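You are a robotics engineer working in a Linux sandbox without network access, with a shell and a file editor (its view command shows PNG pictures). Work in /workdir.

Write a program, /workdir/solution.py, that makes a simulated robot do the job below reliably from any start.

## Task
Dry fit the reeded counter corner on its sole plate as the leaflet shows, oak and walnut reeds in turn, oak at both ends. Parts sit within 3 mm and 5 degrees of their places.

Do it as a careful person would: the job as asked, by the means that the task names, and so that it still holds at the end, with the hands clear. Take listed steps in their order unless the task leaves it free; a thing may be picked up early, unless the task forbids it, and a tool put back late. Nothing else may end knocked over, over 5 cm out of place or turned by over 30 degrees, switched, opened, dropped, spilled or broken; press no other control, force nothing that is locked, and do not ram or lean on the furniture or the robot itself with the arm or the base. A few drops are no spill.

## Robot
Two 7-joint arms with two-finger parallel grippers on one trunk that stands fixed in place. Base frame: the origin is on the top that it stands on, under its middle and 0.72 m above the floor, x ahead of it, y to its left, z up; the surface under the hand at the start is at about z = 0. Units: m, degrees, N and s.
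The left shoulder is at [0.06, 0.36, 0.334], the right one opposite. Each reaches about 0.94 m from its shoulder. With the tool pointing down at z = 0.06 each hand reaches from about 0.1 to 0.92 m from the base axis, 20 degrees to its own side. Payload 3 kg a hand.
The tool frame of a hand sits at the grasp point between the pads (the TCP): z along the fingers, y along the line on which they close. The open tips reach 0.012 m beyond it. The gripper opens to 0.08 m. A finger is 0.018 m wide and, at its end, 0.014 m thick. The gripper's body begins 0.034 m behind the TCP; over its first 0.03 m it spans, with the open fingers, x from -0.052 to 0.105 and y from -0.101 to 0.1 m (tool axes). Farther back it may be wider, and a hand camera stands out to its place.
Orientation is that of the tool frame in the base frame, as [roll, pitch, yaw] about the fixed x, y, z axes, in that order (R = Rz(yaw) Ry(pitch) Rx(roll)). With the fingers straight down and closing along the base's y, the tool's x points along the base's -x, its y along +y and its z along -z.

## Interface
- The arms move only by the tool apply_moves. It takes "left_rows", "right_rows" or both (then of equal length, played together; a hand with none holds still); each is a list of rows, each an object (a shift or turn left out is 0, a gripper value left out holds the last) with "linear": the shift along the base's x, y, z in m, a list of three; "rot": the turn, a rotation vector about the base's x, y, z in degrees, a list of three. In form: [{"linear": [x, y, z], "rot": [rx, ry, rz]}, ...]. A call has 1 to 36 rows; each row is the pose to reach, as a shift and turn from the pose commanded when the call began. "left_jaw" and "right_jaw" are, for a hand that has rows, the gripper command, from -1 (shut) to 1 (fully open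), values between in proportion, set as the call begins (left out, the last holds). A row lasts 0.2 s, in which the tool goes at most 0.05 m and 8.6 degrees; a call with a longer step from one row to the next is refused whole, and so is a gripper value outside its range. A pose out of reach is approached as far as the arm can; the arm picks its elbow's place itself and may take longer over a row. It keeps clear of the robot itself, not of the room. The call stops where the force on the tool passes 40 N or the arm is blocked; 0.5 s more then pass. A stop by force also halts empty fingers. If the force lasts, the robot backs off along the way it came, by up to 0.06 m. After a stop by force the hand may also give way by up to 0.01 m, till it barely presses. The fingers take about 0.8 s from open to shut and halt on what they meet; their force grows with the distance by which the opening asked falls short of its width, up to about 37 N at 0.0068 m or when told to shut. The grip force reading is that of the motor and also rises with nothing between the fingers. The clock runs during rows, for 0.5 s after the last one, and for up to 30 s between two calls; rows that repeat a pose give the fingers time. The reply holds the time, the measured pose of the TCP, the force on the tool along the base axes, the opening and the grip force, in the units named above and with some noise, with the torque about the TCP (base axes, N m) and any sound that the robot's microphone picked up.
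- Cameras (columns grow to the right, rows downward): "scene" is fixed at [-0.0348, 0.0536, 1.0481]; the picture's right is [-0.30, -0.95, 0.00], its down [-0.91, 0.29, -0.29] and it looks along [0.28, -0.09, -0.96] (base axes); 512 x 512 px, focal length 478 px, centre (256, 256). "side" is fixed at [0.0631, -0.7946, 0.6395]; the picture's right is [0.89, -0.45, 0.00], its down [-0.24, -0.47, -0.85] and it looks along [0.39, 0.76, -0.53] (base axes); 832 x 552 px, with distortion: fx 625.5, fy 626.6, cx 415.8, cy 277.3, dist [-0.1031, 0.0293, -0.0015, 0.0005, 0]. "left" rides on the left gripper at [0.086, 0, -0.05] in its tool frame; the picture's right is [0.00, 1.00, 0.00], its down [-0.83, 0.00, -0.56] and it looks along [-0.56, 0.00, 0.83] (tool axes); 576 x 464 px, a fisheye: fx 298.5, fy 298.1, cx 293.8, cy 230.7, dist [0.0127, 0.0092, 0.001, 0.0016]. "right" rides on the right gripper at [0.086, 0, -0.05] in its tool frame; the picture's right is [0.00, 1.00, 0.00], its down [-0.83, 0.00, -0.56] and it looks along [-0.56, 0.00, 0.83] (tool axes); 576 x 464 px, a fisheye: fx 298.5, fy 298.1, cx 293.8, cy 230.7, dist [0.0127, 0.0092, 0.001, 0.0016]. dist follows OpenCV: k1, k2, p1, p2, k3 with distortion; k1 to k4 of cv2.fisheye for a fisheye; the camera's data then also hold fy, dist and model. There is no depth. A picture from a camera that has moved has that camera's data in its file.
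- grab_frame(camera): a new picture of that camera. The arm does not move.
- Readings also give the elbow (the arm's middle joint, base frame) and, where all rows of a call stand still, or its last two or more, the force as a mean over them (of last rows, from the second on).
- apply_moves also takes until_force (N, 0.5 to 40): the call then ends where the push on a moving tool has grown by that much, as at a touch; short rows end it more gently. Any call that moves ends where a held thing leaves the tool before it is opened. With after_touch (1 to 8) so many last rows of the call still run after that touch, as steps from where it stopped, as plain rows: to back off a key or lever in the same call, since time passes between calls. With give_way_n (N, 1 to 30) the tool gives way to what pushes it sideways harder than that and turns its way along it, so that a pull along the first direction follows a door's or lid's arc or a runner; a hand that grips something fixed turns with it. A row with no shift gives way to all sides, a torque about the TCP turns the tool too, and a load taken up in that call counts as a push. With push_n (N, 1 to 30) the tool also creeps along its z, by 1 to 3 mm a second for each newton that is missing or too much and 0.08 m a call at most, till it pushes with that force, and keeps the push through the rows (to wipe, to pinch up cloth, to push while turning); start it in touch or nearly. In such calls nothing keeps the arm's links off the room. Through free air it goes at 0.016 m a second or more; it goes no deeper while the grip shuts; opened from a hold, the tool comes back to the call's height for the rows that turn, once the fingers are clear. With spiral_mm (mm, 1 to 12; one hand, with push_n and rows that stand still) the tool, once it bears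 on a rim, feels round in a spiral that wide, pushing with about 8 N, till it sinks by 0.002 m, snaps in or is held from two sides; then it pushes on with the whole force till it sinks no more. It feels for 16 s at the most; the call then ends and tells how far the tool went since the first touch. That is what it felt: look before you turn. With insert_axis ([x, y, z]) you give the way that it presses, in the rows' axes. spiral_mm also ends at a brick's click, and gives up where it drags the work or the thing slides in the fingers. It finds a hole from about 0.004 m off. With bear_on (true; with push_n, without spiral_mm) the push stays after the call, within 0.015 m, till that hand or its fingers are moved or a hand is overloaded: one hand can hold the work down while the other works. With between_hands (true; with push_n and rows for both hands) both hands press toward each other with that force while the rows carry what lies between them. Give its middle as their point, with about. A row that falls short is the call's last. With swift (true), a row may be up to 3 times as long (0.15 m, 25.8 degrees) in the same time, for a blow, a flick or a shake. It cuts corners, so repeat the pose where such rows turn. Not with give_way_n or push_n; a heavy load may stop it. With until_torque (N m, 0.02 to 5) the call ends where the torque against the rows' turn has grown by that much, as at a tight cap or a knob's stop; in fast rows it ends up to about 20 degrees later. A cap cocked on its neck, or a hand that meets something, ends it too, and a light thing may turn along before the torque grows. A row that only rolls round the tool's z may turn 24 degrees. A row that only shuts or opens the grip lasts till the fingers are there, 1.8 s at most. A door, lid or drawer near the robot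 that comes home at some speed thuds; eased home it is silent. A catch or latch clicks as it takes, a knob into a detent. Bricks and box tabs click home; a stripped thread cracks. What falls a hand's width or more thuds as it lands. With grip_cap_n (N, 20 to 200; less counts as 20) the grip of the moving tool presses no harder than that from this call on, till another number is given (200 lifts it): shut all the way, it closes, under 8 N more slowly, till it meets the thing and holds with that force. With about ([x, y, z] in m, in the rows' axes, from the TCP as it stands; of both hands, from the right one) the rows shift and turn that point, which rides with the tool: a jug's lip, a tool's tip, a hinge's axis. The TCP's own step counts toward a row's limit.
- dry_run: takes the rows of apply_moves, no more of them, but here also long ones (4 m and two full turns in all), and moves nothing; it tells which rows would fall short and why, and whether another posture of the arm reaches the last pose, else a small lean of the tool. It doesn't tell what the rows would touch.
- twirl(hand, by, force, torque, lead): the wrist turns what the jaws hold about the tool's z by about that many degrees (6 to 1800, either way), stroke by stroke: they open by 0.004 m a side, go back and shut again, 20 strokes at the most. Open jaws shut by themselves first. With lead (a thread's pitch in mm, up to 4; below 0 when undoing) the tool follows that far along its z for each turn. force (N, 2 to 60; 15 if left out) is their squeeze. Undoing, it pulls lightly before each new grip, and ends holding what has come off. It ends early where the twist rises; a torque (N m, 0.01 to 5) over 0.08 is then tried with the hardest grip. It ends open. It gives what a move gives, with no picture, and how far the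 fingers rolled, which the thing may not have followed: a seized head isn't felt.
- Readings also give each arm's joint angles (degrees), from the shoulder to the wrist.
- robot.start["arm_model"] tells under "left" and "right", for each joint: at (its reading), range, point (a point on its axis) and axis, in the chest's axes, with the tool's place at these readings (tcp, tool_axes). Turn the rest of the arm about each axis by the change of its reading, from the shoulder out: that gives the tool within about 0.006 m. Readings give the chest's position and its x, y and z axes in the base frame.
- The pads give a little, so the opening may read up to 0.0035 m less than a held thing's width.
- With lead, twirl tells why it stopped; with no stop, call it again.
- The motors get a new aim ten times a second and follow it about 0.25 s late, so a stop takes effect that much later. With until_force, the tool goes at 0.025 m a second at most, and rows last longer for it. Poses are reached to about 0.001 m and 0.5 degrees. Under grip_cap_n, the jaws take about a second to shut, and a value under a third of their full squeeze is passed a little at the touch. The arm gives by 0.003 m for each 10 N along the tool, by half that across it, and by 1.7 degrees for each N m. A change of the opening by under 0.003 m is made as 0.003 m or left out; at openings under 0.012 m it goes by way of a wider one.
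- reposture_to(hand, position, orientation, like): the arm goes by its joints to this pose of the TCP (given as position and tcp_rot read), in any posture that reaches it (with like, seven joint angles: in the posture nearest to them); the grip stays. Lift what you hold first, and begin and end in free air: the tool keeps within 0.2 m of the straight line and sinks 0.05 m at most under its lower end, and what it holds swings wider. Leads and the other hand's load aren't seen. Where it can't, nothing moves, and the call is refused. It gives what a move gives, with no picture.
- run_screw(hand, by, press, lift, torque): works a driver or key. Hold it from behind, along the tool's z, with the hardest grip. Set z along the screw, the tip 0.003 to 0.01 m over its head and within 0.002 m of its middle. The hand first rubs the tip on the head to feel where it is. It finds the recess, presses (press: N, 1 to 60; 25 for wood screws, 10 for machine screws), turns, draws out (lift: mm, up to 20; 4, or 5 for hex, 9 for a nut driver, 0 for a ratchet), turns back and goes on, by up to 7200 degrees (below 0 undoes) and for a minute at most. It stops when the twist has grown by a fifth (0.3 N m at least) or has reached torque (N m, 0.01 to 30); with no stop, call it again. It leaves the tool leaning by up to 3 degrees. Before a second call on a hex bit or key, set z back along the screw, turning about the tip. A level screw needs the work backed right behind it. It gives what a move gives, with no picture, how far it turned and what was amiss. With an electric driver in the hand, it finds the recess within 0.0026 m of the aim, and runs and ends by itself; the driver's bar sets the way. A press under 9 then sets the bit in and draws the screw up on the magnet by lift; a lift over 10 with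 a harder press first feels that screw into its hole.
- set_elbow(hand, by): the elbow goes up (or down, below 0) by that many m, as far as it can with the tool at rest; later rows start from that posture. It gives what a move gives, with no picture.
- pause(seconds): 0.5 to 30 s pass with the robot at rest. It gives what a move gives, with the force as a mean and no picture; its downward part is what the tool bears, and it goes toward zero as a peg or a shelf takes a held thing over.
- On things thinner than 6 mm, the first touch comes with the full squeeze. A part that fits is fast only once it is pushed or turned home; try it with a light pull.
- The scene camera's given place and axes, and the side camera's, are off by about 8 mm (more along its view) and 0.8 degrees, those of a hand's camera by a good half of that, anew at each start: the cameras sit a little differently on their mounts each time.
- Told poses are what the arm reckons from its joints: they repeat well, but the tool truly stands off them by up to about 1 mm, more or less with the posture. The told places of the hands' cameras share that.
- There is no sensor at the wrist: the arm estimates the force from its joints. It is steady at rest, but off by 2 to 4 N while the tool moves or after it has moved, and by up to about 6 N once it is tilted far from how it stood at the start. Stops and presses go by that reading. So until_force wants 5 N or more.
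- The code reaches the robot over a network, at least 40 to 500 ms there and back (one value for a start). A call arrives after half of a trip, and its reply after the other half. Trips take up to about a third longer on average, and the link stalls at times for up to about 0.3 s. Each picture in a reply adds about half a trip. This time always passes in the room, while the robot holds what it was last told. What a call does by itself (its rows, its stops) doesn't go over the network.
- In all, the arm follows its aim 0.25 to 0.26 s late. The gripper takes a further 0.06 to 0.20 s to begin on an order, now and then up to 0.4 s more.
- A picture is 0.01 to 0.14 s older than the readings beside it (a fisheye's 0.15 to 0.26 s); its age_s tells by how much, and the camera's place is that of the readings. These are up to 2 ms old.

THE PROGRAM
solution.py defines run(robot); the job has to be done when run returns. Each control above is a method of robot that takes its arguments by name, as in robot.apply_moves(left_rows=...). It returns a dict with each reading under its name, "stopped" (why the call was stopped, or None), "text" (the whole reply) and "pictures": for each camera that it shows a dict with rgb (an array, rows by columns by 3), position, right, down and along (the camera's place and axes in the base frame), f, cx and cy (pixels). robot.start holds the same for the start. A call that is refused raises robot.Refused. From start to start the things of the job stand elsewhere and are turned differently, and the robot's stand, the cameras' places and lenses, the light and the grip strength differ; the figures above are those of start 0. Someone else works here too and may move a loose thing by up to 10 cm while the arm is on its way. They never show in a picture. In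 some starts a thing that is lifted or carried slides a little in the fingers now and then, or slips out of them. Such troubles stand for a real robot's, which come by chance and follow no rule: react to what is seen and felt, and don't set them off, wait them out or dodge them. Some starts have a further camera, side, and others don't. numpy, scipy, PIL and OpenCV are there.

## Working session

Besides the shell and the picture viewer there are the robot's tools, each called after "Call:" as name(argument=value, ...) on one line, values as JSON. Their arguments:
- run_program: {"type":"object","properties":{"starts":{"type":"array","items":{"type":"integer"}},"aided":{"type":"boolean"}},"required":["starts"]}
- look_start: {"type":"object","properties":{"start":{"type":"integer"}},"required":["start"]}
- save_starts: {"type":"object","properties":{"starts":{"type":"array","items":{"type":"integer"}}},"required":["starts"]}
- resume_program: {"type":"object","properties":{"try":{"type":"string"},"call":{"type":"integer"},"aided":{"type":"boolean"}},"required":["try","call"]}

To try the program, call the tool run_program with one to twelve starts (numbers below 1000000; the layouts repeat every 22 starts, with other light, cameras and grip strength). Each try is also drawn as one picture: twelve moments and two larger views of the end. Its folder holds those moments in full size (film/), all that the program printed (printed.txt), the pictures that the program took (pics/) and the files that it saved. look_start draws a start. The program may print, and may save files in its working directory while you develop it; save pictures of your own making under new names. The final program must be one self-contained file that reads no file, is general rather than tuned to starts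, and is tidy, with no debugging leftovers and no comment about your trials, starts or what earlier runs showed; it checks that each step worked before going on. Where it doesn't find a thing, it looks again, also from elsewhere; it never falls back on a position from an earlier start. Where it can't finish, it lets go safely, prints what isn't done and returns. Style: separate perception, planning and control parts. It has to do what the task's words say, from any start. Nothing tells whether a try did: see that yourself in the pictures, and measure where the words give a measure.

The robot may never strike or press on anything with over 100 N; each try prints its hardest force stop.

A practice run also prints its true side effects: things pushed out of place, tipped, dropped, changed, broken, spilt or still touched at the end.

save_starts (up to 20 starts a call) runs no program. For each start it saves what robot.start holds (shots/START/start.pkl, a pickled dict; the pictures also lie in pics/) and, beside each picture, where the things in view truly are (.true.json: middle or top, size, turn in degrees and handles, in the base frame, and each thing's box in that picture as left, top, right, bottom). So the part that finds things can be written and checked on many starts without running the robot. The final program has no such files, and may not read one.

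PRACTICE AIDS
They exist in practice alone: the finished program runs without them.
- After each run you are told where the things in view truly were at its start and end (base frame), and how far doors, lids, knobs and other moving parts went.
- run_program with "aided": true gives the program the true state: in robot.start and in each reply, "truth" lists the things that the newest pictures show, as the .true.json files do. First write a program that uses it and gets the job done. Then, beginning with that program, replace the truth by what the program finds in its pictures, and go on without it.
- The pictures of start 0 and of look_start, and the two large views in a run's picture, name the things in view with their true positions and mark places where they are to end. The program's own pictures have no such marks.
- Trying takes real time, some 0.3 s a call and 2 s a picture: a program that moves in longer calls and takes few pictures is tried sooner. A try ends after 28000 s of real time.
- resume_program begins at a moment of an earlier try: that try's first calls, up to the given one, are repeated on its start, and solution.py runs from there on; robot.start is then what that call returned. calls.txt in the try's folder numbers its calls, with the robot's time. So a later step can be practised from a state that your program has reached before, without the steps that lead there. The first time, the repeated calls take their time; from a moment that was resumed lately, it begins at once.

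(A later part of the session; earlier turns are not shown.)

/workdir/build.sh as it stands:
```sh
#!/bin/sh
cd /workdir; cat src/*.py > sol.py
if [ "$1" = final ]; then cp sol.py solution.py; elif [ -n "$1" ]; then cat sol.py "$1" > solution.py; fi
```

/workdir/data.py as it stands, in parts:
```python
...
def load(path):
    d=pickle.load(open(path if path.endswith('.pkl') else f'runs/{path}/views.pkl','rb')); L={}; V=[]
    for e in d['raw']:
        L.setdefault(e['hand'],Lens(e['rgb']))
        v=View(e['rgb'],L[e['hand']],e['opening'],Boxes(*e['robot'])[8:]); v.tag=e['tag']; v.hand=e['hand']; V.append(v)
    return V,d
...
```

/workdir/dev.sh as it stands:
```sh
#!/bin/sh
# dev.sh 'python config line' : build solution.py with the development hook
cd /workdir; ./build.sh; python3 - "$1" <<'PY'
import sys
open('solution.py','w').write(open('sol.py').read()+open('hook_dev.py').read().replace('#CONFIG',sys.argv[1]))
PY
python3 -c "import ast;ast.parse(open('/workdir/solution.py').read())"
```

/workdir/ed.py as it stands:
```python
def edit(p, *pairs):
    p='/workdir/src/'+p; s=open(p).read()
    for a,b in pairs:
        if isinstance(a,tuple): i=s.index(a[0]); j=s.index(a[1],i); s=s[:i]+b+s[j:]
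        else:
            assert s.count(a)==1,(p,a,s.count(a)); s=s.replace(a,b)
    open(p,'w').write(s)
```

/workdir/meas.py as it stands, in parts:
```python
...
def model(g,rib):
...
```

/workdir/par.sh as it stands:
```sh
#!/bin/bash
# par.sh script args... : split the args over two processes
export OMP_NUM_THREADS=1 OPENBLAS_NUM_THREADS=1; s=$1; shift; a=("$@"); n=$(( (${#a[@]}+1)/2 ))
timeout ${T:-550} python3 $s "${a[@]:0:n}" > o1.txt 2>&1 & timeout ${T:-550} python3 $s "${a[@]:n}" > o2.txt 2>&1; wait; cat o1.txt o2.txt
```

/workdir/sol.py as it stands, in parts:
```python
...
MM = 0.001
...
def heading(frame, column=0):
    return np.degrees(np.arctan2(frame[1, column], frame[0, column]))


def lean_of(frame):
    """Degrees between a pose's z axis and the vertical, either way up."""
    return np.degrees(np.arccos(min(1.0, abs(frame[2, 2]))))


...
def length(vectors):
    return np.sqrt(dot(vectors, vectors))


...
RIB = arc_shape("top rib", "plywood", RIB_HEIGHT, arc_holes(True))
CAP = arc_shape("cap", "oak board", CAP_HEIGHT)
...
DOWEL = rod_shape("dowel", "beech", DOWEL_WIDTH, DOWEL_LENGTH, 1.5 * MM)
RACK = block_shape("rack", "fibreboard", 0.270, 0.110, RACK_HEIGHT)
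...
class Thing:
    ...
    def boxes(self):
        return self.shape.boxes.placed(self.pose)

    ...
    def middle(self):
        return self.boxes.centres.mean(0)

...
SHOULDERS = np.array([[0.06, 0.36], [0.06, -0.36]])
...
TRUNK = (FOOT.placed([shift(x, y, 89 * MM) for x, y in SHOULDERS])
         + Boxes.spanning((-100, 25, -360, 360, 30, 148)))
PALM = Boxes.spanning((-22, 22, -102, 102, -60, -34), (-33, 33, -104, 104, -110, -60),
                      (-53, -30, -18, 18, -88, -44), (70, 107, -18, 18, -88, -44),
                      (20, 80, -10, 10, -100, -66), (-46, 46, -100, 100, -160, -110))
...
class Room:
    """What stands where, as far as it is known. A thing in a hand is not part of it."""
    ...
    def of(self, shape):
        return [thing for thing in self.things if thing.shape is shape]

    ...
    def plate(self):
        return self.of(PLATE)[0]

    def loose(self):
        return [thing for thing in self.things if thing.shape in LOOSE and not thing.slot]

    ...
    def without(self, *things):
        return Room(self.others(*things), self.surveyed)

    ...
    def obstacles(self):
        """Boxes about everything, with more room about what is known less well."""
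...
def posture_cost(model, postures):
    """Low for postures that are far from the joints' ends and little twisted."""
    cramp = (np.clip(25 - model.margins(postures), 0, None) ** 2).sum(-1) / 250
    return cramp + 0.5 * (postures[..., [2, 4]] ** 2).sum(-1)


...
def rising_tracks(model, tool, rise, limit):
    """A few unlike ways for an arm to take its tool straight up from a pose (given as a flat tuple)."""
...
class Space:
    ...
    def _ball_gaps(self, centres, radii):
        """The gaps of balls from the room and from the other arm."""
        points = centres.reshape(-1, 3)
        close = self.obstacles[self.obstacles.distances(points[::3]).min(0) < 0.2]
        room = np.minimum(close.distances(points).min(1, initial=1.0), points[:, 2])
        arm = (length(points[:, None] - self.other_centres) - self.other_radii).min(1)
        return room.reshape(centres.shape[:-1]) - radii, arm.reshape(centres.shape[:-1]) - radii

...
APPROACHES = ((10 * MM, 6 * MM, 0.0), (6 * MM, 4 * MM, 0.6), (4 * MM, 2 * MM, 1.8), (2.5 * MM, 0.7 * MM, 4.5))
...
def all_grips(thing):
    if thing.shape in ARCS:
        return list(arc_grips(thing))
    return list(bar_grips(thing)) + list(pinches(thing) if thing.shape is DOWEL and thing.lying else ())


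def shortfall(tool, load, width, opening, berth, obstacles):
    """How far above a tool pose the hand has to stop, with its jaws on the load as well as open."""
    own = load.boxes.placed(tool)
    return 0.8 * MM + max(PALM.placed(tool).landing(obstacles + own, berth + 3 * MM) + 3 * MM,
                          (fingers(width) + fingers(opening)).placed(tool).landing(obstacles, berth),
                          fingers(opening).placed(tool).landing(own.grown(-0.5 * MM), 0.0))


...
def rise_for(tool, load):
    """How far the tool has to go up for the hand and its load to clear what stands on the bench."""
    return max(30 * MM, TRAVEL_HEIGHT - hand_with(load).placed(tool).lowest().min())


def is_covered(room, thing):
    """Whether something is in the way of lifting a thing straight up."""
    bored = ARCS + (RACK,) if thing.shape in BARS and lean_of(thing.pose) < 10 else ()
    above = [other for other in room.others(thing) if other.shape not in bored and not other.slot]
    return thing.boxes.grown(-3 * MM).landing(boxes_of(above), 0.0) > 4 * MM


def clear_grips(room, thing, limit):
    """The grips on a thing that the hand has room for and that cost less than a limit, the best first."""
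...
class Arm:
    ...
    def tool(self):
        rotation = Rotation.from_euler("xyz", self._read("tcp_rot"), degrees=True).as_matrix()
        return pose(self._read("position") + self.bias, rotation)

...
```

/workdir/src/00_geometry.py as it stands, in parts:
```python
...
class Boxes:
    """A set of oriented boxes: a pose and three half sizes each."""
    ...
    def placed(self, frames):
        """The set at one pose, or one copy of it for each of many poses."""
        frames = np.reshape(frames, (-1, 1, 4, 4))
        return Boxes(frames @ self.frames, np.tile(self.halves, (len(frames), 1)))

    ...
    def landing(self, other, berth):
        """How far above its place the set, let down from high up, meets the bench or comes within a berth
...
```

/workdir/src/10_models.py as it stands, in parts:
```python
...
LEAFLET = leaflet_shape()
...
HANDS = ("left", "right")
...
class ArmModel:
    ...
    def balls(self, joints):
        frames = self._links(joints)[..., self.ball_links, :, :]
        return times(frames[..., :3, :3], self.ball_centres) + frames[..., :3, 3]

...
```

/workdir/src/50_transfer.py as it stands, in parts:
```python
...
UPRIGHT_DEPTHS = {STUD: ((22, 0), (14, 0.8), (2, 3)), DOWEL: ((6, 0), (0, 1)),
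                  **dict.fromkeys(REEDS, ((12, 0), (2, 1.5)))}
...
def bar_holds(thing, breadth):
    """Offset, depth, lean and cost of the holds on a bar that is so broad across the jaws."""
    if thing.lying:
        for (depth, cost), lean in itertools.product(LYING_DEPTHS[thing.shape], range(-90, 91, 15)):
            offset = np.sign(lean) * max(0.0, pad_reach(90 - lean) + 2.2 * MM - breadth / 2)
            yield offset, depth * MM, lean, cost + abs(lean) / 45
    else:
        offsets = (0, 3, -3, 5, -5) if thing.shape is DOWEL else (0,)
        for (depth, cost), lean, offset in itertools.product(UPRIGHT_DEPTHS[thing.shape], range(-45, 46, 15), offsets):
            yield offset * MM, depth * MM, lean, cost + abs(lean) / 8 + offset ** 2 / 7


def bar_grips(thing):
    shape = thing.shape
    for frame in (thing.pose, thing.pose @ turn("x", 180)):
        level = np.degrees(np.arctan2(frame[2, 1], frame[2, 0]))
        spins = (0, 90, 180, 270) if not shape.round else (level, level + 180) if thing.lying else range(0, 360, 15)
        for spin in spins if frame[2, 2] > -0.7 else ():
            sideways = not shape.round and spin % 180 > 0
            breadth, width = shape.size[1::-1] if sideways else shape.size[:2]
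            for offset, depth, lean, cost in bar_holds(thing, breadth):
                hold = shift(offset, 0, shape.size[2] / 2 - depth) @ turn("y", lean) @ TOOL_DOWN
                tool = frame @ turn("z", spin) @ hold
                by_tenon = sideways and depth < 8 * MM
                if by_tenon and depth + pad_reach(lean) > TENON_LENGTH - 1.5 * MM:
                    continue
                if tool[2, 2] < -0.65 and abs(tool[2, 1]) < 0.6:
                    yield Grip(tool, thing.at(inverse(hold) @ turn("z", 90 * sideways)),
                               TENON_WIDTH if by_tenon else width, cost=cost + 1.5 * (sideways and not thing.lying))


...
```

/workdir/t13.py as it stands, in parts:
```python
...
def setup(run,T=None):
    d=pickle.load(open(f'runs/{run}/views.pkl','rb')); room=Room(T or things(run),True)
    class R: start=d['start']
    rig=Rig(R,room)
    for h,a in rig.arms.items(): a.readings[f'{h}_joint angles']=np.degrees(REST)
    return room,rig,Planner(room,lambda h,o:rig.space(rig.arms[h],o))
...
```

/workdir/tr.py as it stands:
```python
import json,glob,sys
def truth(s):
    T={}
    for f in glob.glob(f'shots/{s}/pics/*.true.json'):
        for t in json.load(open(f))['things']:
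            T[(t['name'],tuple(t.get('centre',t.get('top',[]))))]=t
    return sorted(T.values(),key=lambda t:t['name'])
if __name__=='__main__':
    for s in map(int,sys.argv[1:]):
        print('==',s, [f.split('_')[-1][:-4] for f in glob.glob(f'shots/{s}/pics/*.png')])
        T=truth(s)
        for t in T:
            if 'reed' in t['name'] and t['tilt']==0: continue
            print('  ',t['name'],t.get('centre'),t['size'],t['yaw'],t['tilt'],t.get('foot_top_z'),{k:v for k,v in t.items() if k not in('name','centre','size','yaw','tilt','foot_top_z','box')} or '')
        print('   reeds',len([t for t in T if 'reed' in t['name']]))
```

```bash
cd /workdir && cat src/35_room.py src/40_motion.py; grep -n "TRUNK\|^PALM\|def fingers" -A3 src/10_models.py | head -70
```

```text
# =============================================================================
# Planning: the room
# =============================================================================

UNSEEN = Boxes.spanning((-150, 1000, -900, 900, 0, 130), (450, 1000, -900, 900, 0, 310))
SIDES = Boxes.spanning((-500, 1500, 880, 1000, 0, 1500), (-500, 1500, -1000, -880, 0, 1500))
BERTHS = {LEAFLET: 6 * MM, CARTON: 3 * MM}


class Room:
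    """What stands where, as far as it is known. A thing in a hand is not part of it."""

    def __init__(self, things=(), surveyed=False):
        self.things = list(things)
        self.surveyed = surveyed

    def of(self, shape):
        return [thing for thing in self.things if thing.shape is shape]

    @property
    def plate(self):
        return self.of(PLATE)[0]

    def loose(self):
        return [thing for thing in self.things if thing.shape in LOOSE and not thing.slot]

    def others(self, *things):
        return [thing for thing in self.things if thing not in things]

    def without(self, *things):
        return Room(self.others(*things), self.surveyed)

    def lacking(self, shape):
        return STOCK[shape] - len(self.of(shape))

    def missing(self):
        """How many of the parts are nowhere known to be."""
        return sum(self.lacking(shape) for shape in LOOSE)

    def bench(self, border=0.0):
        """The bench top as (x0, x1, y0, y1); the sole plate is fixed half way along it."""
        middle = self.plate.middle[1]
        return (-0.1 + border, 0.75 - border, middle - 0.62 + border, middle + 0.62 - border)

    def open_slots(self):
        filled = [thing.slot for thing in self.things]
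        return [slot for slot in SLOTS if slot not in filled]

    def next_slots(self):
        """The open slots of the leaflet's present step."""
        slots = self.open_slots()
        return [slot for slot in slots if slot.shape is slots[0].shape]

    def seated(self, slot):
        return Thing(slot.shape, self.plate.pose @ slot.place, slot)

    def admit(self, thing):
        """Add a thing that has been found; if it sits in an open slot, it counts as fitted."""
        seats = [self.seated(slot) for slot in self.open_slots() if slot.shape is thing.shape]
        self.things.append(first(seat for seat in seats if mismatch(thing, seat) < 2.5 * MM) or thing)

    def when_due(self, shape):
        """The room as it will be when the last part of a shape is to be fetched."""
        slots = self.open_slots()
        before = slots[:max(k for k, slot in enumerate(slots) if slot.shape is shape)]
        used = [thing for thing in self.loose() if thing.shape in {slot.shape for slot in before} - {shape}]
        return Room(self.others(*used) + [self.seated(slot) for slot in before], self.surveyed)

    def obstacles(self):
        """Boxes about everything, with more room about what is known less well."""
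        sets = [CAMERA_POST, TRUNK] + [thing.boxes.grown(BERTHS.get(thing.shape, 0.0)) for thing in self.things]
        if self.of(PLATE):
            sets += [BRACKETS.placed(self.plate.pose), SIDES.placed(shift(y=self.plate.middle[1]))]
        if not self.surveyed:
            sets.append(UNSEEN[:1])
        if not self.of(LEAFLET):
            sets.append(UNSEEN[1:].placed(shift(x=0.04 * self.surveyed)))
        return Boxes.joined(sets)


# =============================================================================
# Planning: motions of an arm
# =============================================================================

TRAVEL_HEIGHT = 0.15
EASY_POSTURE = 0.7
# The room to keep between the arms: the robot asks for more in a swing than in a straight move.
ARM_BERTH, SWING_BERTH = 22 * MM, 44 * MM
# How far back the upper arm may lean in a swing.
BACKMOST = np.radians(-48)


def posture_cost(model, postures):
    """Low for postures that are far from the joints' ends and little twisted."""
    cramp = (np.clip(25 - model.margins(postures), 0, None) ** 2).sum(-1) / 250
    return cramp + 0.5 * (postures[..., [2, 4]] ** 2).sum(-1)


def easy_postures(model, tool, limit):
    """The postures for a tool pose that cost less than a limit, the easiest first."""
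    postures = model.postures(tool)
    costs = posture_cost(model, postures)
    order = np.argsort(costs)
    postures = postures[order[costs[order] < limit + EASY_POSTURE]]
    postures = postures[model.margins(postures).min(1) > 3]
    return postures[model.own_gap(postures) > 0]


@lru_cache(maxsize=20000)
def rising_tracks(model, tool, rise, limit):
    """A few unlike ways for an arm to take its tool straight up from a pose (given as a flat tuple)."""
    tool, tried, tracks = np.reshape(tool, (4, 4)), [], []
    for joints in easy_postures(model, tool, limit):
        if len(tried) < 5 and all(np.abs(joints - other).max() > 0.3 for other in tried):
            tried.append(joints)
            track = model.follow(joints, [raised(tool, h) for h in np.linspace(0, rise, 3)])
            if track is not None and model.margins(track).min() > 3 and model.own_gap(track).min() > 0:
                tracks.append(track)
    return tracks


@dataclass
class Reach:
    """A posture to swing to, and how awkward it is."""
    joints: np.ndarray
    cost: float


class Space:
    """The room that one arm has to move in, given the obstacles and where the other arm is."""

    def __init__(self, model, present, obstacles, other_centres, other_radii, barred=()):
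        self.model, self.present, self.obstacles, self.barred = model, present, obstacles, barred
        self.other_centres, self.other_radii = other_centres, other_radii

    def _ball_gaps(self, centres, radii):
        """The gaps of balls from the room and from the other arm."""
        points = centres.reshape(-1, 3)
        close = self.obstacles[self.obstacles.distances(points[::3]).min(0) < 0.2]
        room = np.minimum(close.distances(points).min(1, initial=1.0), points[:, 2])
        arm = (length(points[:, None] - self.other_centres) - self.other_radii).min(1)
        return room.reshape(centres.shape[:-1]) - radii, arm.reshape(centres.shape[:-1]) - radii

    def _is_clear(self, track):
        """Whether the links are safely clear along a rising track; the hand is only checked against the robot."""
        links = self.model.ball_links
        room, arm = self._ball_gaps(self.model.balls(track)[:, links > 1], self.model.ball_radii[links > 1])
        return room[:, links[links > 1] < 7].min() > 10 * MM and arm.min() > ARM_BERTH and track[-1, 1] > BACKMOST

    def _is_barred(self, tool):
        """Whether the hand has already failed at about this place and turn."""
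        steps = [difference(barred, tool) for barred in self.barred]
        return any(length(step[:2]) < 8 * MM and length(step[3:]) < 0.4 for step in steps)

    def travel_gap(self, joints, load):
        """Above zero where the arm, the hand and its load (a thing in the tool's frame) may swing freely."""
        links, tools = self.model.ball_links, self.model.forward(joints)
        centres, radii = self.model.balls(joints)[:, links > 1], self.model.ball_radii[links > 1]
        carried = PALM + fingers(JAW_OPEN)
        if load:
            core = carry(load.pose, load.shape.skin)
            centres = np.concatenate([centres, times(tools[:, None, :3, :3], core) + tools[:, None, :3, 3]], 1)
            radii = np.r_[radii, np.full(len(core), load.shape.size[0] / 2)]
            carried = carried + load.boxes
        room, arm = self._ball_gaps(centres, radii)
        column = length(centres[:, np.sum(links > 1):, :2] - self.model.shoulder[:2]) - radii[np.sum(links > 1):]
        height = carried.placed(tools).lowest().reshape(len(joints), -1).min(1)
        return np.min([room.min(1) - 15 * MM, arm.min(1) - SWING_BERTH, self.model.own_gap(joints),
                       column.min(1, initial=1.0) - 85 * MM, height - TRAVEL_HEIGHT + 20 * MM,
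                       0.3 * (joints[:, 1] - BACKMOST)], 0)

    def _reach(self, track):
        """The reach for the last posture of a track."""
        cost = posture_cost(self.model, track).max() + 0.03 * dot(track[-1] - self.present, track[-1] - self.present)
        return Reach(track[-1], max(0.0, cost - EASY_POSTURE))

    def stand(self, tool, load=None):
        """The best posture for a tool pose in free air, or None."""
        postures = [] if self._is_barred(tool) else easy_postures(self.model, tool, 2.5)[::2]
        clear = postures[self.travel_gap(postures, load) > 0] if len(postures) else []
        return first(self._reach(joints[None]) for joints in clear)

    def descent(self, tool, rise, limit):
        """The best posture from which the tool can come straight down by `rise` to a pose, or None."""
        if self._is_barred(tool):
            return None
        tracks = rising_tracks(self.model, tuple(tool.round(5).flat), round(rise, 3), 2.5 if limit < 7 else 7.0)
        return first(self._reach(track) for track in tracks if self._is_clear(track))

    def backed_off(self, joints):
        """A posture with the tool drawn level away from the other arm till a swing may begin or end there."""
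        for _ in range(4):
            apart = self.model.balls(joints)[:, None] - self.other_centres
            gaps = length(apart) - self.model.ball_radii[:, None] - self.other_radii
            away = unit(apart.reshape(-1, 3)[gaps.argmin()] * (1, 1, 0))
            track = self.model.follow(joints, [pose(20 * MM * away) @ self.model.forward(joints)])
            if gaps.min() > SWING_BERTH or track is None or self.model.margins(track).min() < 3:
                break
            joints = track[-1]
        return joints

    def route(self, start, goal, load, rng, direct=True):
        """Postures through which the arm can swing to the goal in straight lines of its joints, or None."""
        least = min(0.0, self.travel_gap(np.array([start, goal]), load).min() - 4 * MM)

        def free(a, b):
            return self.travel_gap(np.linspace(a, b, 3 + int(np.abs(b - a).max() / 0.07)), load).min() >= least

        def span(*postures):
            return length(np.diff(postures, axis=0)).sum()

        if direct and free(start, goal):
            return self._split(start, goal)
        outward, inward = [], []
        for spread in (0.15, 0.3, 0.5, 0.8, 1.2):
            vias = start + rng.uniform(-0.1, 1.1, (150, 1)) * (goal - start) + rng.normal(0, spread, (150, 7))
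            vias = vias[self.model.margins(vias).min(1) > 8]
            vias = vias[self.travel_gap(vias, load) > 10 * MM] if len(vias) else vias
            for via in sorted(vias, key=lambda v: span(start, v, goal))[:25]:
                there, onward = free(start, via), free(via, goal)
                if there and onward:
                    return self._split(start, via) + self._split(via, goal)
                outward += [via] * int(there)
                inward += [via] * int(onward)
            for a, b in sorted(itertools.product(outward, inward), key=lambda ab: span(start, *ab, goal))[:40]:
                if free(a, b):
                    return self._split(start, a) + self._split(a, b) + self._split(b, goal)
        return None

    def _split(self, start, end):
        """Cut a swing into pieces in which the tool neither bows out nor sags more than the robot allows."""
        places = self.model.forward(np.linspace(start, end, 13))[:, :3, 3]
        bow = length(places - np.linspace(places[0], places[-1], 13)).max()
        if bow < 0.16 and places[:, 2].min() > places[[0, -1], 2].min() - 0.035:
            return [end]
        return self._split(start, (start + end) / 2) + self._split((start + end) / 2, end)


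def viewpoint(target, azimuth, distance, slope=26.0):
    """The tool pose at which the camera, facing along an azimuth, sees a target `slope` degrees off the vertical."""
    tool = turn("z", azimuth) @ turn("y", 26.0 - slope) @ TOOL_DOWN
    ray = carry(turn("z", azimuth) @ turn("y", -slope), -UP)
    return pose(target - distance * ray - carry(tool, CAMERA_MOUNT[:3, 3])) @ tool


274:TRUNK = (FOOT.placed([shift(x, y, 89 * MM) for x, y in SHOULDERS])
275-         + Boxes.spanning((-100, 25, -360, 360, 30, 148)))
276:PALM = Boxes.spanning((-22, 22, -102, 102, -60, -34), (-33, 33, -104, 104, -110, -60),
277-                      (-53, -30, -18, 18, -88, -44), (70, 107, -18, 18, -88, -44),
278-                      (20, 80, -10, 10, -100, -66), (-46, 46, -100, 100, -160, -110))
279-
--
282:def fingers(opening):
283-    """Both fingers in the tool frame, each as a pad and two steps of its slanting stem."""
284-    half = opening / 2 / MM
285-    return Boxes.spanning(*[(-x, x, side * (half + near), side * (half + far), low, high) for side in (-1, 1)
```

```bash
cd /workdir && cat > t28.py <<'E'
from t13 import *
room,rig,P=setup('008_start12')
for t in room.loose():
    if t.shape in (DOWEL,CAP,RIB): print(t.shape.name,(t.middle*1e3).round(),t.lying,round(heading(t.pose,2)), 'r',(length(t.middle[:2]-SHOULDERS)*1e3).round())
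print('plate',room.plate.middle.round(3), heading(room.plate.pose))
print(SHOULDERS)
for t in room.things:
    if t.shape in (RACK,): print(t.shape.name,(t.middle*1e3).round(),round(heading(t.pose)))
E
python3 t28.py; cat data.py | head -40; ls runs/022_start12 runs/021_start12 | head -30
```

```text
top rib [226. 337.   9.] False 95 r [168. 717.]
cap [115. -42.  11.] False -107 r [406. 323.]
dowel [ 276. -408.   14.] False 50 r [797. 221.]
dowel [ 182. -381.   14.] False -2 r [751. 124.]
dowel [303.  57.  14.] False 163 r [388. 483.]
plate [ 0.236 -0.001  0.012] 179.98178786093757
[[ 0.06  0.36]
 [ 0.06 -0.36]]
rack [425. 268.  13.] -88
rack [ 372. -296.   13.] -92
import pickle,time,glob,sys,numpy as np,cv2
from sol import *
import sol
np.set_printoptions(suppress=True,linewidth=200,precision=3)
def load(path):
    d=pickle.load(open(path if path.endswith('.pkl') else f'runs/{path}/views.pkl','rb')); L={}; V=[]
    for e in d['raw']:
        L.setdefault(e['hand'],Lens(e['rgb']))
        v=View(e['rgb'],L[e['hand']],e['opening'],Boxes(*e['robot'])[8:]); v.tag=e['tag']; v.hand=e['hand']; V.append(v)
    return V,d
COL={'stud':(0,255,0),'dowel':(255,0,255),'oak reed':(255,255,0),'walnut reed':(255,0,0)}
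def draw(v,things,scale=1,gain=None,hide=True):
    gain=gain or 110/np.median(v.image)
    im=cv2.resize(np.clip(v.image*min(gain,2.5),0,255).astype(np.uint8),None,fx=scale,fy=scale,interpolation=cv2.INTER_CUBIC)
    for t in things:
        for p in v.project(visible_edges(v,t,boxes_of([o for o in things if o is not t and hide]))[1]): cv2.circle(im,tuple(((p+.5)*scale-.5).round().astype(int)),0,COL.get(t.shape.name,(0,255,255)))
    return im
def sheet(ims,cols,name):
    ims=list(ims); ims+= [np.zeros_like(ims[0])]*(-len(ims)%cols)
    cv2.imwrite('v/'+name,np.vstack([np.hstack(ims[i:i+cols]) for i in range(0,len(ims),cols)])[...,::-1])
from tr import truth as _truth
SH={'curved top rib':RIB,'curved oak cap':CAP,'oak reed':OAK_REED,'walnut reed':WALNUT_REED,'plywood stud':STUD,'beech dowel':DOWEL}
def truth(st):
    out=[]
    for t in _truth(st%22):
        sh=SH[t['name']]; c=np.array(t['centre'])
        if sh in ARCS: T=pose(c*(1,1,0))@turn('z',t['yaw']-90)@shift(-.1442)
        elif t['tilt']<45: T=pose(c)@turn('z',t['yaw'])
        else: T=pose(c)
        th=Thing(sh,T); th.tilt=t['tilt']; th.yaw=t['yaw']; out.append(th)
    return out
RUNS=sorted(p.split('/')[1] for p in glob.glob('runs/00[78]_*/views.pkl'))
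def stno(run): return int(run.split('start')[1])
def calibrated(run):
    V,d=load(run); import os
    f=f'runs/{run}/cal.pkl'
    if not os.path.exists(f):
        plate=Search(V[:12],[]).rough_plate((0.05,.7,-.6,.6))
        for h in HANDS: fit=calibrate([v for v in V if v.hand==h],plate,Boxes()); print(run,h,'%.2f'%fit.support,plate.at(fit.pose).middle*1e3,round(heading(fit.pose),2))
        pickle.dump(({v.hand:v.lens.error for v in V},fit.pose),open(f,'wb'))
runs/021_start12:
calls.txt
dry.pkl
film
film.png
pics
printed.txt
solution.py

runs/022_start12:
calls.txt
dry.pkl
film
film.png
pics
printed.txt
solution.py
```

```bash
cd /workdir && sed -n 266,292p src/10_models.py; cat > t28.py <<'E'
from t13 import *
room,rig,P=setup('008_start12')
d=[t for t in room.of(DOWEL) if t.middle[0]<0.2][0]
for rm in (room,Room([room.plate,d]+room.of(RACK)+room.of(LEAFLET),True)):
  rest=rm.without(d)
  gs=list(clear_grips(rm,d,15)); print(len(gs))
  sp={h:P.space_for(h,rest.obstacles()) for h in HANDS}
  n=0
  for g in gs:
    for h in HANDS:
        tr=rising_tracks(sp[h].model,tuple(g.tool.round(5).flat),round(rise_for(g.tool,g.load),3),7.0)
        if tr:
            links=sp[h].model.ball_links
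            out=[]
            for track in tr:
                ro,arm=sp[h]._ball_gaps(sp[h].model.balls(track)[:,links>1],sp[h].model.ball_radii[links>1])
                out.append((round(ro[:,links[links>1]<7].min()*1e3),round(arm.min()*1e3),round(np.degrees(track[-1,1])),round(posture_cost(sp[h].model,track).max(),1)))
            n+=1
            if n<25: print(h,'cost %.1f lean %d'%(g.cost,lean_of(g.tool)),'r %.0f'%(1e3*length(g.tool[:2,3]-SHOULDERS[1])),'x',g.tool[:3,0].round(2),'z',g.tool[:3,2].round(2),out)
E
python3 t28.py; cat runs/022_start12/printed.txt | head -60
```

```text
TOOL_DOWN = turn("y", 180)
REST = np.radians([15, -44, 0, 95, 0, 110, -45])
CAMERA_MOUNT = shift(0.0864, 0, -0.0503) @ turn("y", -34.2) @ turn("z", 90)
CAMERA_POST = Boxes.spanning((-60, 58, -56, 56, 0, 110), (-110, 10, -35, 35, 0, 300), (-150, -20, -45, 45, 0, 1000),
                             (-200, 60, -130, 130, 930, 1200))
SHOULDERS = np.array([[0.06, 0.36], [0.06, -0.36]])
# The arms' round feet and the trunk between them. They overhang the bench, so flat things can lie beneath.
FOOT = Boxes([turn("z", a) for a in range(0, 180, 20)], [(99 * MM, 17.5 * MM, 59 * MM)] * 9)
TRUNK = (FOOT.placed([shift(x, y, 89 * MM) for x, y in SHOULDERS])
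         + Boxes.spanning((-100, 25, -360, 360, 30, 148)))
PALM = Boxes.spanning((-22, 22, -102, 102, -60, -34), (-33, 33, -104, 104, -110, -60),
                      (-53, -30, -18, 18, -88, -44), (70, 107, -18, 18, -88, -44),
                      (20, 80, -10, 10, -100, -66), (-46, 46, -100, 100, -160, -110))


@lru_cache(maxsize=256)
def fingers(opening):
    """Both fingers in the tool frame, each as a pad and two steps of its slanting stem."""
    half = opening / 2 / MM
    return Boxes.spanning(*[(-x, x, side * (half + near), side * (half + far), low, high) for side in (-1, 1)
                            for x, near, far, low, high in ((9, 0, 14, -8, 12), (10, 3, 20, -18, -8),
                                                            (11, 3, 27, -34, -18))])


def skew_of(axis):
    x, y, z = axis
    return np.array([[0, -z, y], [z, 0, -x], [-y, x, 0.0]])
0
0
```

```bash
cd /workdir && python3 - <<'E'
from ed import edit
edit('50_transfer.py',("""        offsets = (0, 3, -3, 5, -5) if thing.shape is DOWEL else (0,)
        for (depth, cost), lean, offset in itertools.product(UPRIGHT_DEPTHS[thing.shape], range(-45, 46, 15), offsets):
            yield offset * MM, depth * MM, lean, cost + abs(lean) / 8 + offset ** 2 / 7
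""","""        offsets = (0, 3, -3, 5, -5) if thing.shape is DOWEL else (0,)
        for (depth, cost), lean, offset in itertools.product(UPRIGHT_DEPTHS[thing.shape], range(-45, 46, 15), offsets):
            centred = lean / 10 if thing.shape is DOWEL else 0
            yield (centred + offset) * MM, depth * MM, lean, cost + abs(lean) / 8 + offset ** 2 / 7
"""))
E
./build.sh; python3 t28.py
```

```text
0
0
```

```bash
cd /workdir && cat > t28b.py <<'E'
from t13 import *
room,rig,P=setup('008_start12')
d=[t for t in room.of(DOWEL) if t.middle[0]<0.2][0]
print(is_covered(room,d), d.middle*1e3, length(d.middle[:2]-SHOULDERS[1]))
rest=room.without(d); ob=rest.obstacles()
res=[]
for g in all_grips(d):
    if lean_of(g.tool)<25: continue
    own=g.load.boxes.placed(g.tool)
    gap,berth,_=APPROACHES[-1]; op=g.width+2*gap
    res.append((round(1e3*shortfall(g.tool,g.load,g.width,op,berth,ob),1),round(1e3*PALM.placed(g.tool).landing(TRUNK,berth+3*MM),1),round(1e3*PALM.placed(g.tool).landing(Boxes(),berth+3*MM),1),round(1e3*PALM.placed(g.tool).landing(ob,berth+3*MM),1),round(g.cost,1),round(lean_of(g.tool)),round(1e3*length(g.tool[:2,3]-SHOULDERS[1])),g.tool[:3,0].round(2),round(g.tool[2,3]*1e3)))
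res.sort(key=lambda r:r[0])
for r in res[:8]: print(r)
print()
res.sort(key=lambda r:(r[1],r[4]))
for r in res[:12]: print(r)
E
python3 t28b.py; grep -n "def landing" -A28 src/00_geometry.py
```

```text
False [ 182.033 -380.661   14.   ] 0.12377022646740787
(np.float64(20.3), np.float64(16.5), np.float64(16.5), np.float64(16.5), 6.6, 45, 127, array([ 0.49, -0.51, -0.71]), 28)
(np.float64(20.3), np.float64(16.5), np.float64(16.5), np.float64(16.5), 7.9, 45, 125, array([ 0.49, -0.51, -0.71]), 28)
(np.float64(20.3), np.float64(16.5), np.float64(16.5), np.float64(16.5), 7.9, 45, 130, array([ 0.49, -0.51, -0.71]), 28)
(np.float64(20.3), np.float64(16.5), np.float64(16.5), np.float64(16.5), 10.2, 45, 131, array([ 0.49, -0.51, -0.71]), 28)
(np.float64(26.3), np.float64(22.5), np.float64(22.5), np.float64(22.5), 5.6, 45, 127, array([ 0.49, -0.51, -0.71]), 22)
(np.float64(26.3), np.float64(22.5), np.float64(22.5), np.float64(22.5), 6.9, 45, 125, array([ 0.49, -0.51, -0.71]), 22)
(np.float64(26.3), np.float64(22.5), np.float64(22.5), np.float64(22.5), 6.9, 45, 130, array([ 0.49, -0.51, -0.71]), 22)
(np.float64(26.3), np.float64(22.5), np.float64(22.5), np.float64(22.5), 9.2, 45, 131, array([ 0.49, -0.51, -0.71]), 22)

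(np.float64(42.7), np.float64(-12.6), np.float64(-12.6), np.float64(38.9), 6.0, 30, 130, array([ 0.87, -0.02, -0.5 ]), 28)
(np.float64(59.7), np.float64(-12.6), np.float64(-12.6), np.float64(55.9), 6.0, 30, 130, array([ 0.83, -0.25, -0.5 ]), 28)
(np.float64(42.6), np.float64(-12.6), np.float64(-12.6), np.float64(38.8), 8.3, 30, 132, array([ 0.87, -0.02, -0.5 ]), 28)
(np.float64(59.7), np.float64(-12.6), np.float64(-12.6), np.float64(55.9), 8.3, 30, 132, array([ 0.83, -0.25, -0.5 ]), 28)
(np.float64(48.7), np.float64(-6.6), np.float64(-6.6), np.float64(44.9), 5.0, 30, 130, array([ 0.87, -0.02, -0.5 ]), 22)
(np.float64(65.7), np.float64(-6.6), np.float64(-6.6), np.float64(61.9), 5.0, 30, 130, array([ 0.83, -0.25, -0.5 ]), 22)
(np.float64(48.6), np.float64(-6.6), np.float64(-6.6), np.float64(44.8), 7.3, 30, 132, array([ 0.87, -0.02, -0.5 ]), 22)
(np.float64(65.7), np.float64(-6.6), np.float64(-6.6), np.float64(61.9), 7.3, 30, 132, array([ 0.83, -0.25, -0.5 ]), 22)
(np.float64(20.3), np.float64(16.5), np.float64(16.5), np.float64(16.5), 6.6, 45, 127, array([ 0.49, -0.51, -0.71]), 28)
(np.float64(35.2), np.float64(16.5), np.float64(16.5), np.float64(31.4), 6.6, 45, 127, array([ 0.62,  0.34, -0.71]), 28)
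(np.float64(50.9), np.float64(16.5), np.float64(16.5), np.float64(47.1), 6.6, 45, 128, array([ 0.69,  0.17, -0.71]), 28)
(np.float64(53.9), np.float64(16.5), np.float64(16.5), np.float64(50.1), 6.6, 45, 128, array([ 0.6 , -0.37, -0.71]), 28)
205:    def landing(self, other, berth):
206-        """How far above its place the set, let down from high up, meets the bench or comes within a berth
207-        to the side of the other boxes. Below zero where it could go on."""
208-        apart = length(other.centres[:, :2] - self.centres[:, None, :2])
209-        axes, offset, extent = self._parting_axes(
210-            other, apart < length(self.halves)[:, None] + length(other.halves) + berth)
211-        slope = np.where(np.abs(axes[..., 2]) < 1e-9, 1e-9, axes[..., 2])
212-        middle, slack = offset / slope, (extent + berth * length(axes[..., :2])) / np.abs(slope)
213-        low, high = (middle - slack).max(1), (middle + slack).min(1)
214-        return high[low < high].max(initial=-self.lowest().min())
215-
216-    def hits(self, origin, rays):
217-        """How far each unit ray from the origin runs before it enters a box."""
218-        towards = self.centres - origin
219-        ray, box = np.nonzero(rays @ towards.T > np.sqrt(np.maximum(
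220-            dot(towards, towards) - dot(self.halves, self.halves), 0)))
221-        axes = self.frames[:, :3, :3]
222-        pace = 1.0 / (np.einsum("nj,nji->ni", rays[ray], axes[box]) + 1e-12)
223-        middle, slack = np.einsum("kj,kji->ki", towards, axes)[box] * pace, self.halves[box] * np.abs(pace)
224-        enter, leave = (middle - slack).max(1), (middle + slack).min(1)
225-        out = np.full(len(rays), np.inf)
226-        struck = (enter < leave) & (enter > 0)
227-        np.minimum.at(out, ray[struck], enter[struck])
228-        return out
229-
230-
```

```bash
cd /workdir && python3 - <<'E'
from ed import edit
edit('50_transfer.py',("""        offsets = (0, 3, -3, 5, -5) if thing.shape is DOWEL else (0,)
        for (depth, cost), lean, offset in itertools.product(UPRIGHT_DEPTHS[thing.shape], range(-45, 46, 15), offsets):
            centred = lean / 10 if thing.shape is DOWEL else 0
            yield (centred + offset) * MM, depth * MM, lean, cost + abs(lean) / 8 + offset ** 2 / 7
""","""        small = thing.shape is DOWEL
        offsets, leans = (0, 3, -3, 5, -5) if small else (0,), list(range(-45, 46, 15)) + [55, -55] * small
        for (depth, cost), lean, offset in itertools.product(UPRIGHT_DEPTHS[thing.shape], leans, offsets):
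            yield (offset + small * lean / 10) * MM, depth * MM, lean, cost + abs(lean) / 8 + offset ** 2 / 7
"""),("if tool[2, 2] < -0.65 and","if tool[2, 2] < -0.55 and"))
E
./build.sh; python3 t28.py
```

```text
0
10
right cost 10.0 lean 55 r 132 x [-0.57  0.01  0.82] z [-0.82  0.02 -0.57] [(29, 510, -16, np.float64(1.3)), (29, 483, -17, np.float64(1.4)), (29, 483, -18, np.float64(1.4)), (29, 434, -23, np.float64(1.7)), (29, 445, -27, np.float64(1.8))]
right cost 10.0 lean 55 r 132 x [-0.55  0.16  0.82] z [-0.79  0.23 -0.57] [(29, 521, -16, np.float64(1.3)), (29, 481, -17, np.float64(1.4)), (29, 509, -18, np.float64(1.5)), (29, 432, -23, np.float64(1.6)), (29, 468, -28, np.float64(1.8))]
right cost 11.0 lean 55 r 132 x [-0.57  0.01  0.82] z [-0.82  0.02 -0.57] [(35, 510, -17, np.float64(1.3)), (35, 480, -18, np.float64(1.4)), (35, 480, -20, np.float64(1.4)), (35, 424, -26, np.float64(1.7)), (35, 441, -31, np.float64(1.8))]
right cost 11.0 lean 55 r 132 x [-0.55  0.16  0.82] z [-0.79  0.23 -0.57] [(35, 522, -17, np.float64(1.3)), (35, 477, -18, np.float64(1.4)), (35, 504, -20, np.float64(1.5)), (35, 423, -25, np.float64(1.6)), (35, 463, -33, np.float64(1.9))]
right cost 11.0 lean 55 r 134 x [-0.57  0.01  0.82] z [-0.82  0.02 -0.57] [(29, 510, -15, np.float64(1.3)), (29, 484, -16, np.float64(1.3)), (29, 483, -18, np.float64(1.4)), (29, 434, -23, np.float64(1.6)), (29, 445, -27, np.float64(1.7))]
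right cost 11.0 lean 55 r 134 x [-0.55  0.16  0.82] z [-0.79  0.23 -0.57] [(29, 520, -15, np.float64(1.3)), (29, 482, -16, np.float64(1.3)), (29, 509, -18, np.float64(1.4)), (29, 434, -22, np.float64(1.6)), (29, 468, -28, np.float64(1.8))]
right cost 12.0 lean 55 r 134 x [-0.57  0.01  0.82] z [-0.82  0.02 -0.57] [(35, 510, -17, np.float64(1.2)), (35, 480, -18, np.float64(1.3)), (35, 480, -19, np.float64(1.4)), (35, 425, -26, np.float64(1.7)), (34, 441, -31, np.float64(1.7))]
right cost 12.0 lean 55 r 134 x [-0.55  0.16  0.82] z [-0.79  0.23 -0.57] [(35, 522, -16, np.float64(1.2)), (35, 478, -18, np.float64(1.3)), (35, 505, -19, np.float64(1.4)), (35, 424, -25, np.float64(1.6)), (35, 463, -32, np.float64(1.8))]
left cost 14.9 lean 55 r 133 x [-0.56 -0.13  0.82] z [-0.8  -0.19 -0.57] [(29, 43, 57, np.float64(0.3)), (29, 43, 66, np.float64(0.5)), (29, 43, 57, np.float64(0.9)), (29, 43, 77, np.float64(1.7)), (1, 42, 69, np.float64(2.6))]
right cost 14.9 lean 55 r 133 x [-0.56 -0.13  0.82] z [-0.8  -0.19 -0.57] [(29, 500, -16, np.float64(1.4)), (29, 477, -17, np.float64(1.4)), (29, 466, -20, np.float64(1.6)), (29, 439, -22, np.float64(1.7)), (29, 380, -37, np.float64(2.1))]
right cost 14.9 lean 55 r 134 x [-0.49  0.3   0.82] z [-0.7   0.43 -0.57] [(34, 519, -16, np.float64(1.4)), (34, 479, -17, np.float64(1.5)), (34, 533, -19, np.float64(1.6)), (34, 431, -23, np.float64(1.7)), (34, 492, -31, np.float64(2.0))]
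```

```bash
cd /workdir && T=500 ./par.sh t13.py 008_start12 008_start11 008_start14 007_start1
```

```text
008_start12: PARK cap:l 11.9/0.0/0.0 lean15 12s[ 0.37 -0.3   0.04] | PARK dowe:l 0.0/0.0/0.0[ 0.44 -0.08  0.01] | stud:l 1.3/0.0/0.0 lean30 | stud:r 1.3/0.0/0.9 lean29 | top :r 2.0/0.0/0.6 | oak :l 0.0/0.9/0.5 | dowe:l 0.0/0.0/0.3 5s | dowe:r 11.0/0.7/0.1 lean55 97s | 134s
008_start11: PARK top :r 4.6/0.0/0.0 6s[0.3  0.31 0.01] | PARK dowe:r 0.0/0.1/0.0[ 0.58 -0.19  0.01] | stud:r 1.7/0.3/0.0 lean15 | oak :l 0.0/0.0/1.6 | dowe:l 1.9/0.0/0.5 lean15 | 18s
008_start14: DRAG stud:r 0.0/0.0/0.0 13s[ 0.46 -0.22  0.01] | PARK stud:r 2.0/0.0/0.0 11s[ 0.2  -0.03  0.05] | top :r 0.5/0.0/1.3 | dowe:l 1.9/0.0/0.5 lean14 | dowe:l 1.9/0.0/0.5 lean15 | cap:r 3.9/0.6/0.0 lean29 | 48s
007_start1: stud:r 1.5/0.0/0.0 | PARK stud:l 5.3/0.0/0.1 lean29[0.4  0.18 0.05] | PARK top :l 2.0/1.2/0.0 lean14[ 0.39 -0.08  0.04] | oak :l 0.0/0.8/1.6 8s | oak :l 1.9/0.0/1.7 lean15 6s | PARK oak :l 0.0/0.0/0.0 12s[0.4  0.18 0.05] | PARK oak :l 0.0/0.0/0.0[0.4  0.18 0.05] | waln:r 1.9/0.0/0.5 lean14 7s | waln:r 1.9/0.0/0.5 lean14 | waln:l 1.9/0.0/0.9 lean15 | PARK waln:l 0.0/0.0/0.0 7s[0.4  0.18 0.05] | dowe:r 1.6/0.0/0.0 | dowe:r 0.6/0.0/0.3 6s | dowe:r 8.1/0.0/0.3 61s | cap:r 1.9/0.5/0.0 | 129s
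```

```bash
cd /workdir
./dev.sh '_STOP = lambda job: job.setbacks > 4 or _N[0] > 1000 or job.effort > 28'
```

```text
(no output)
```

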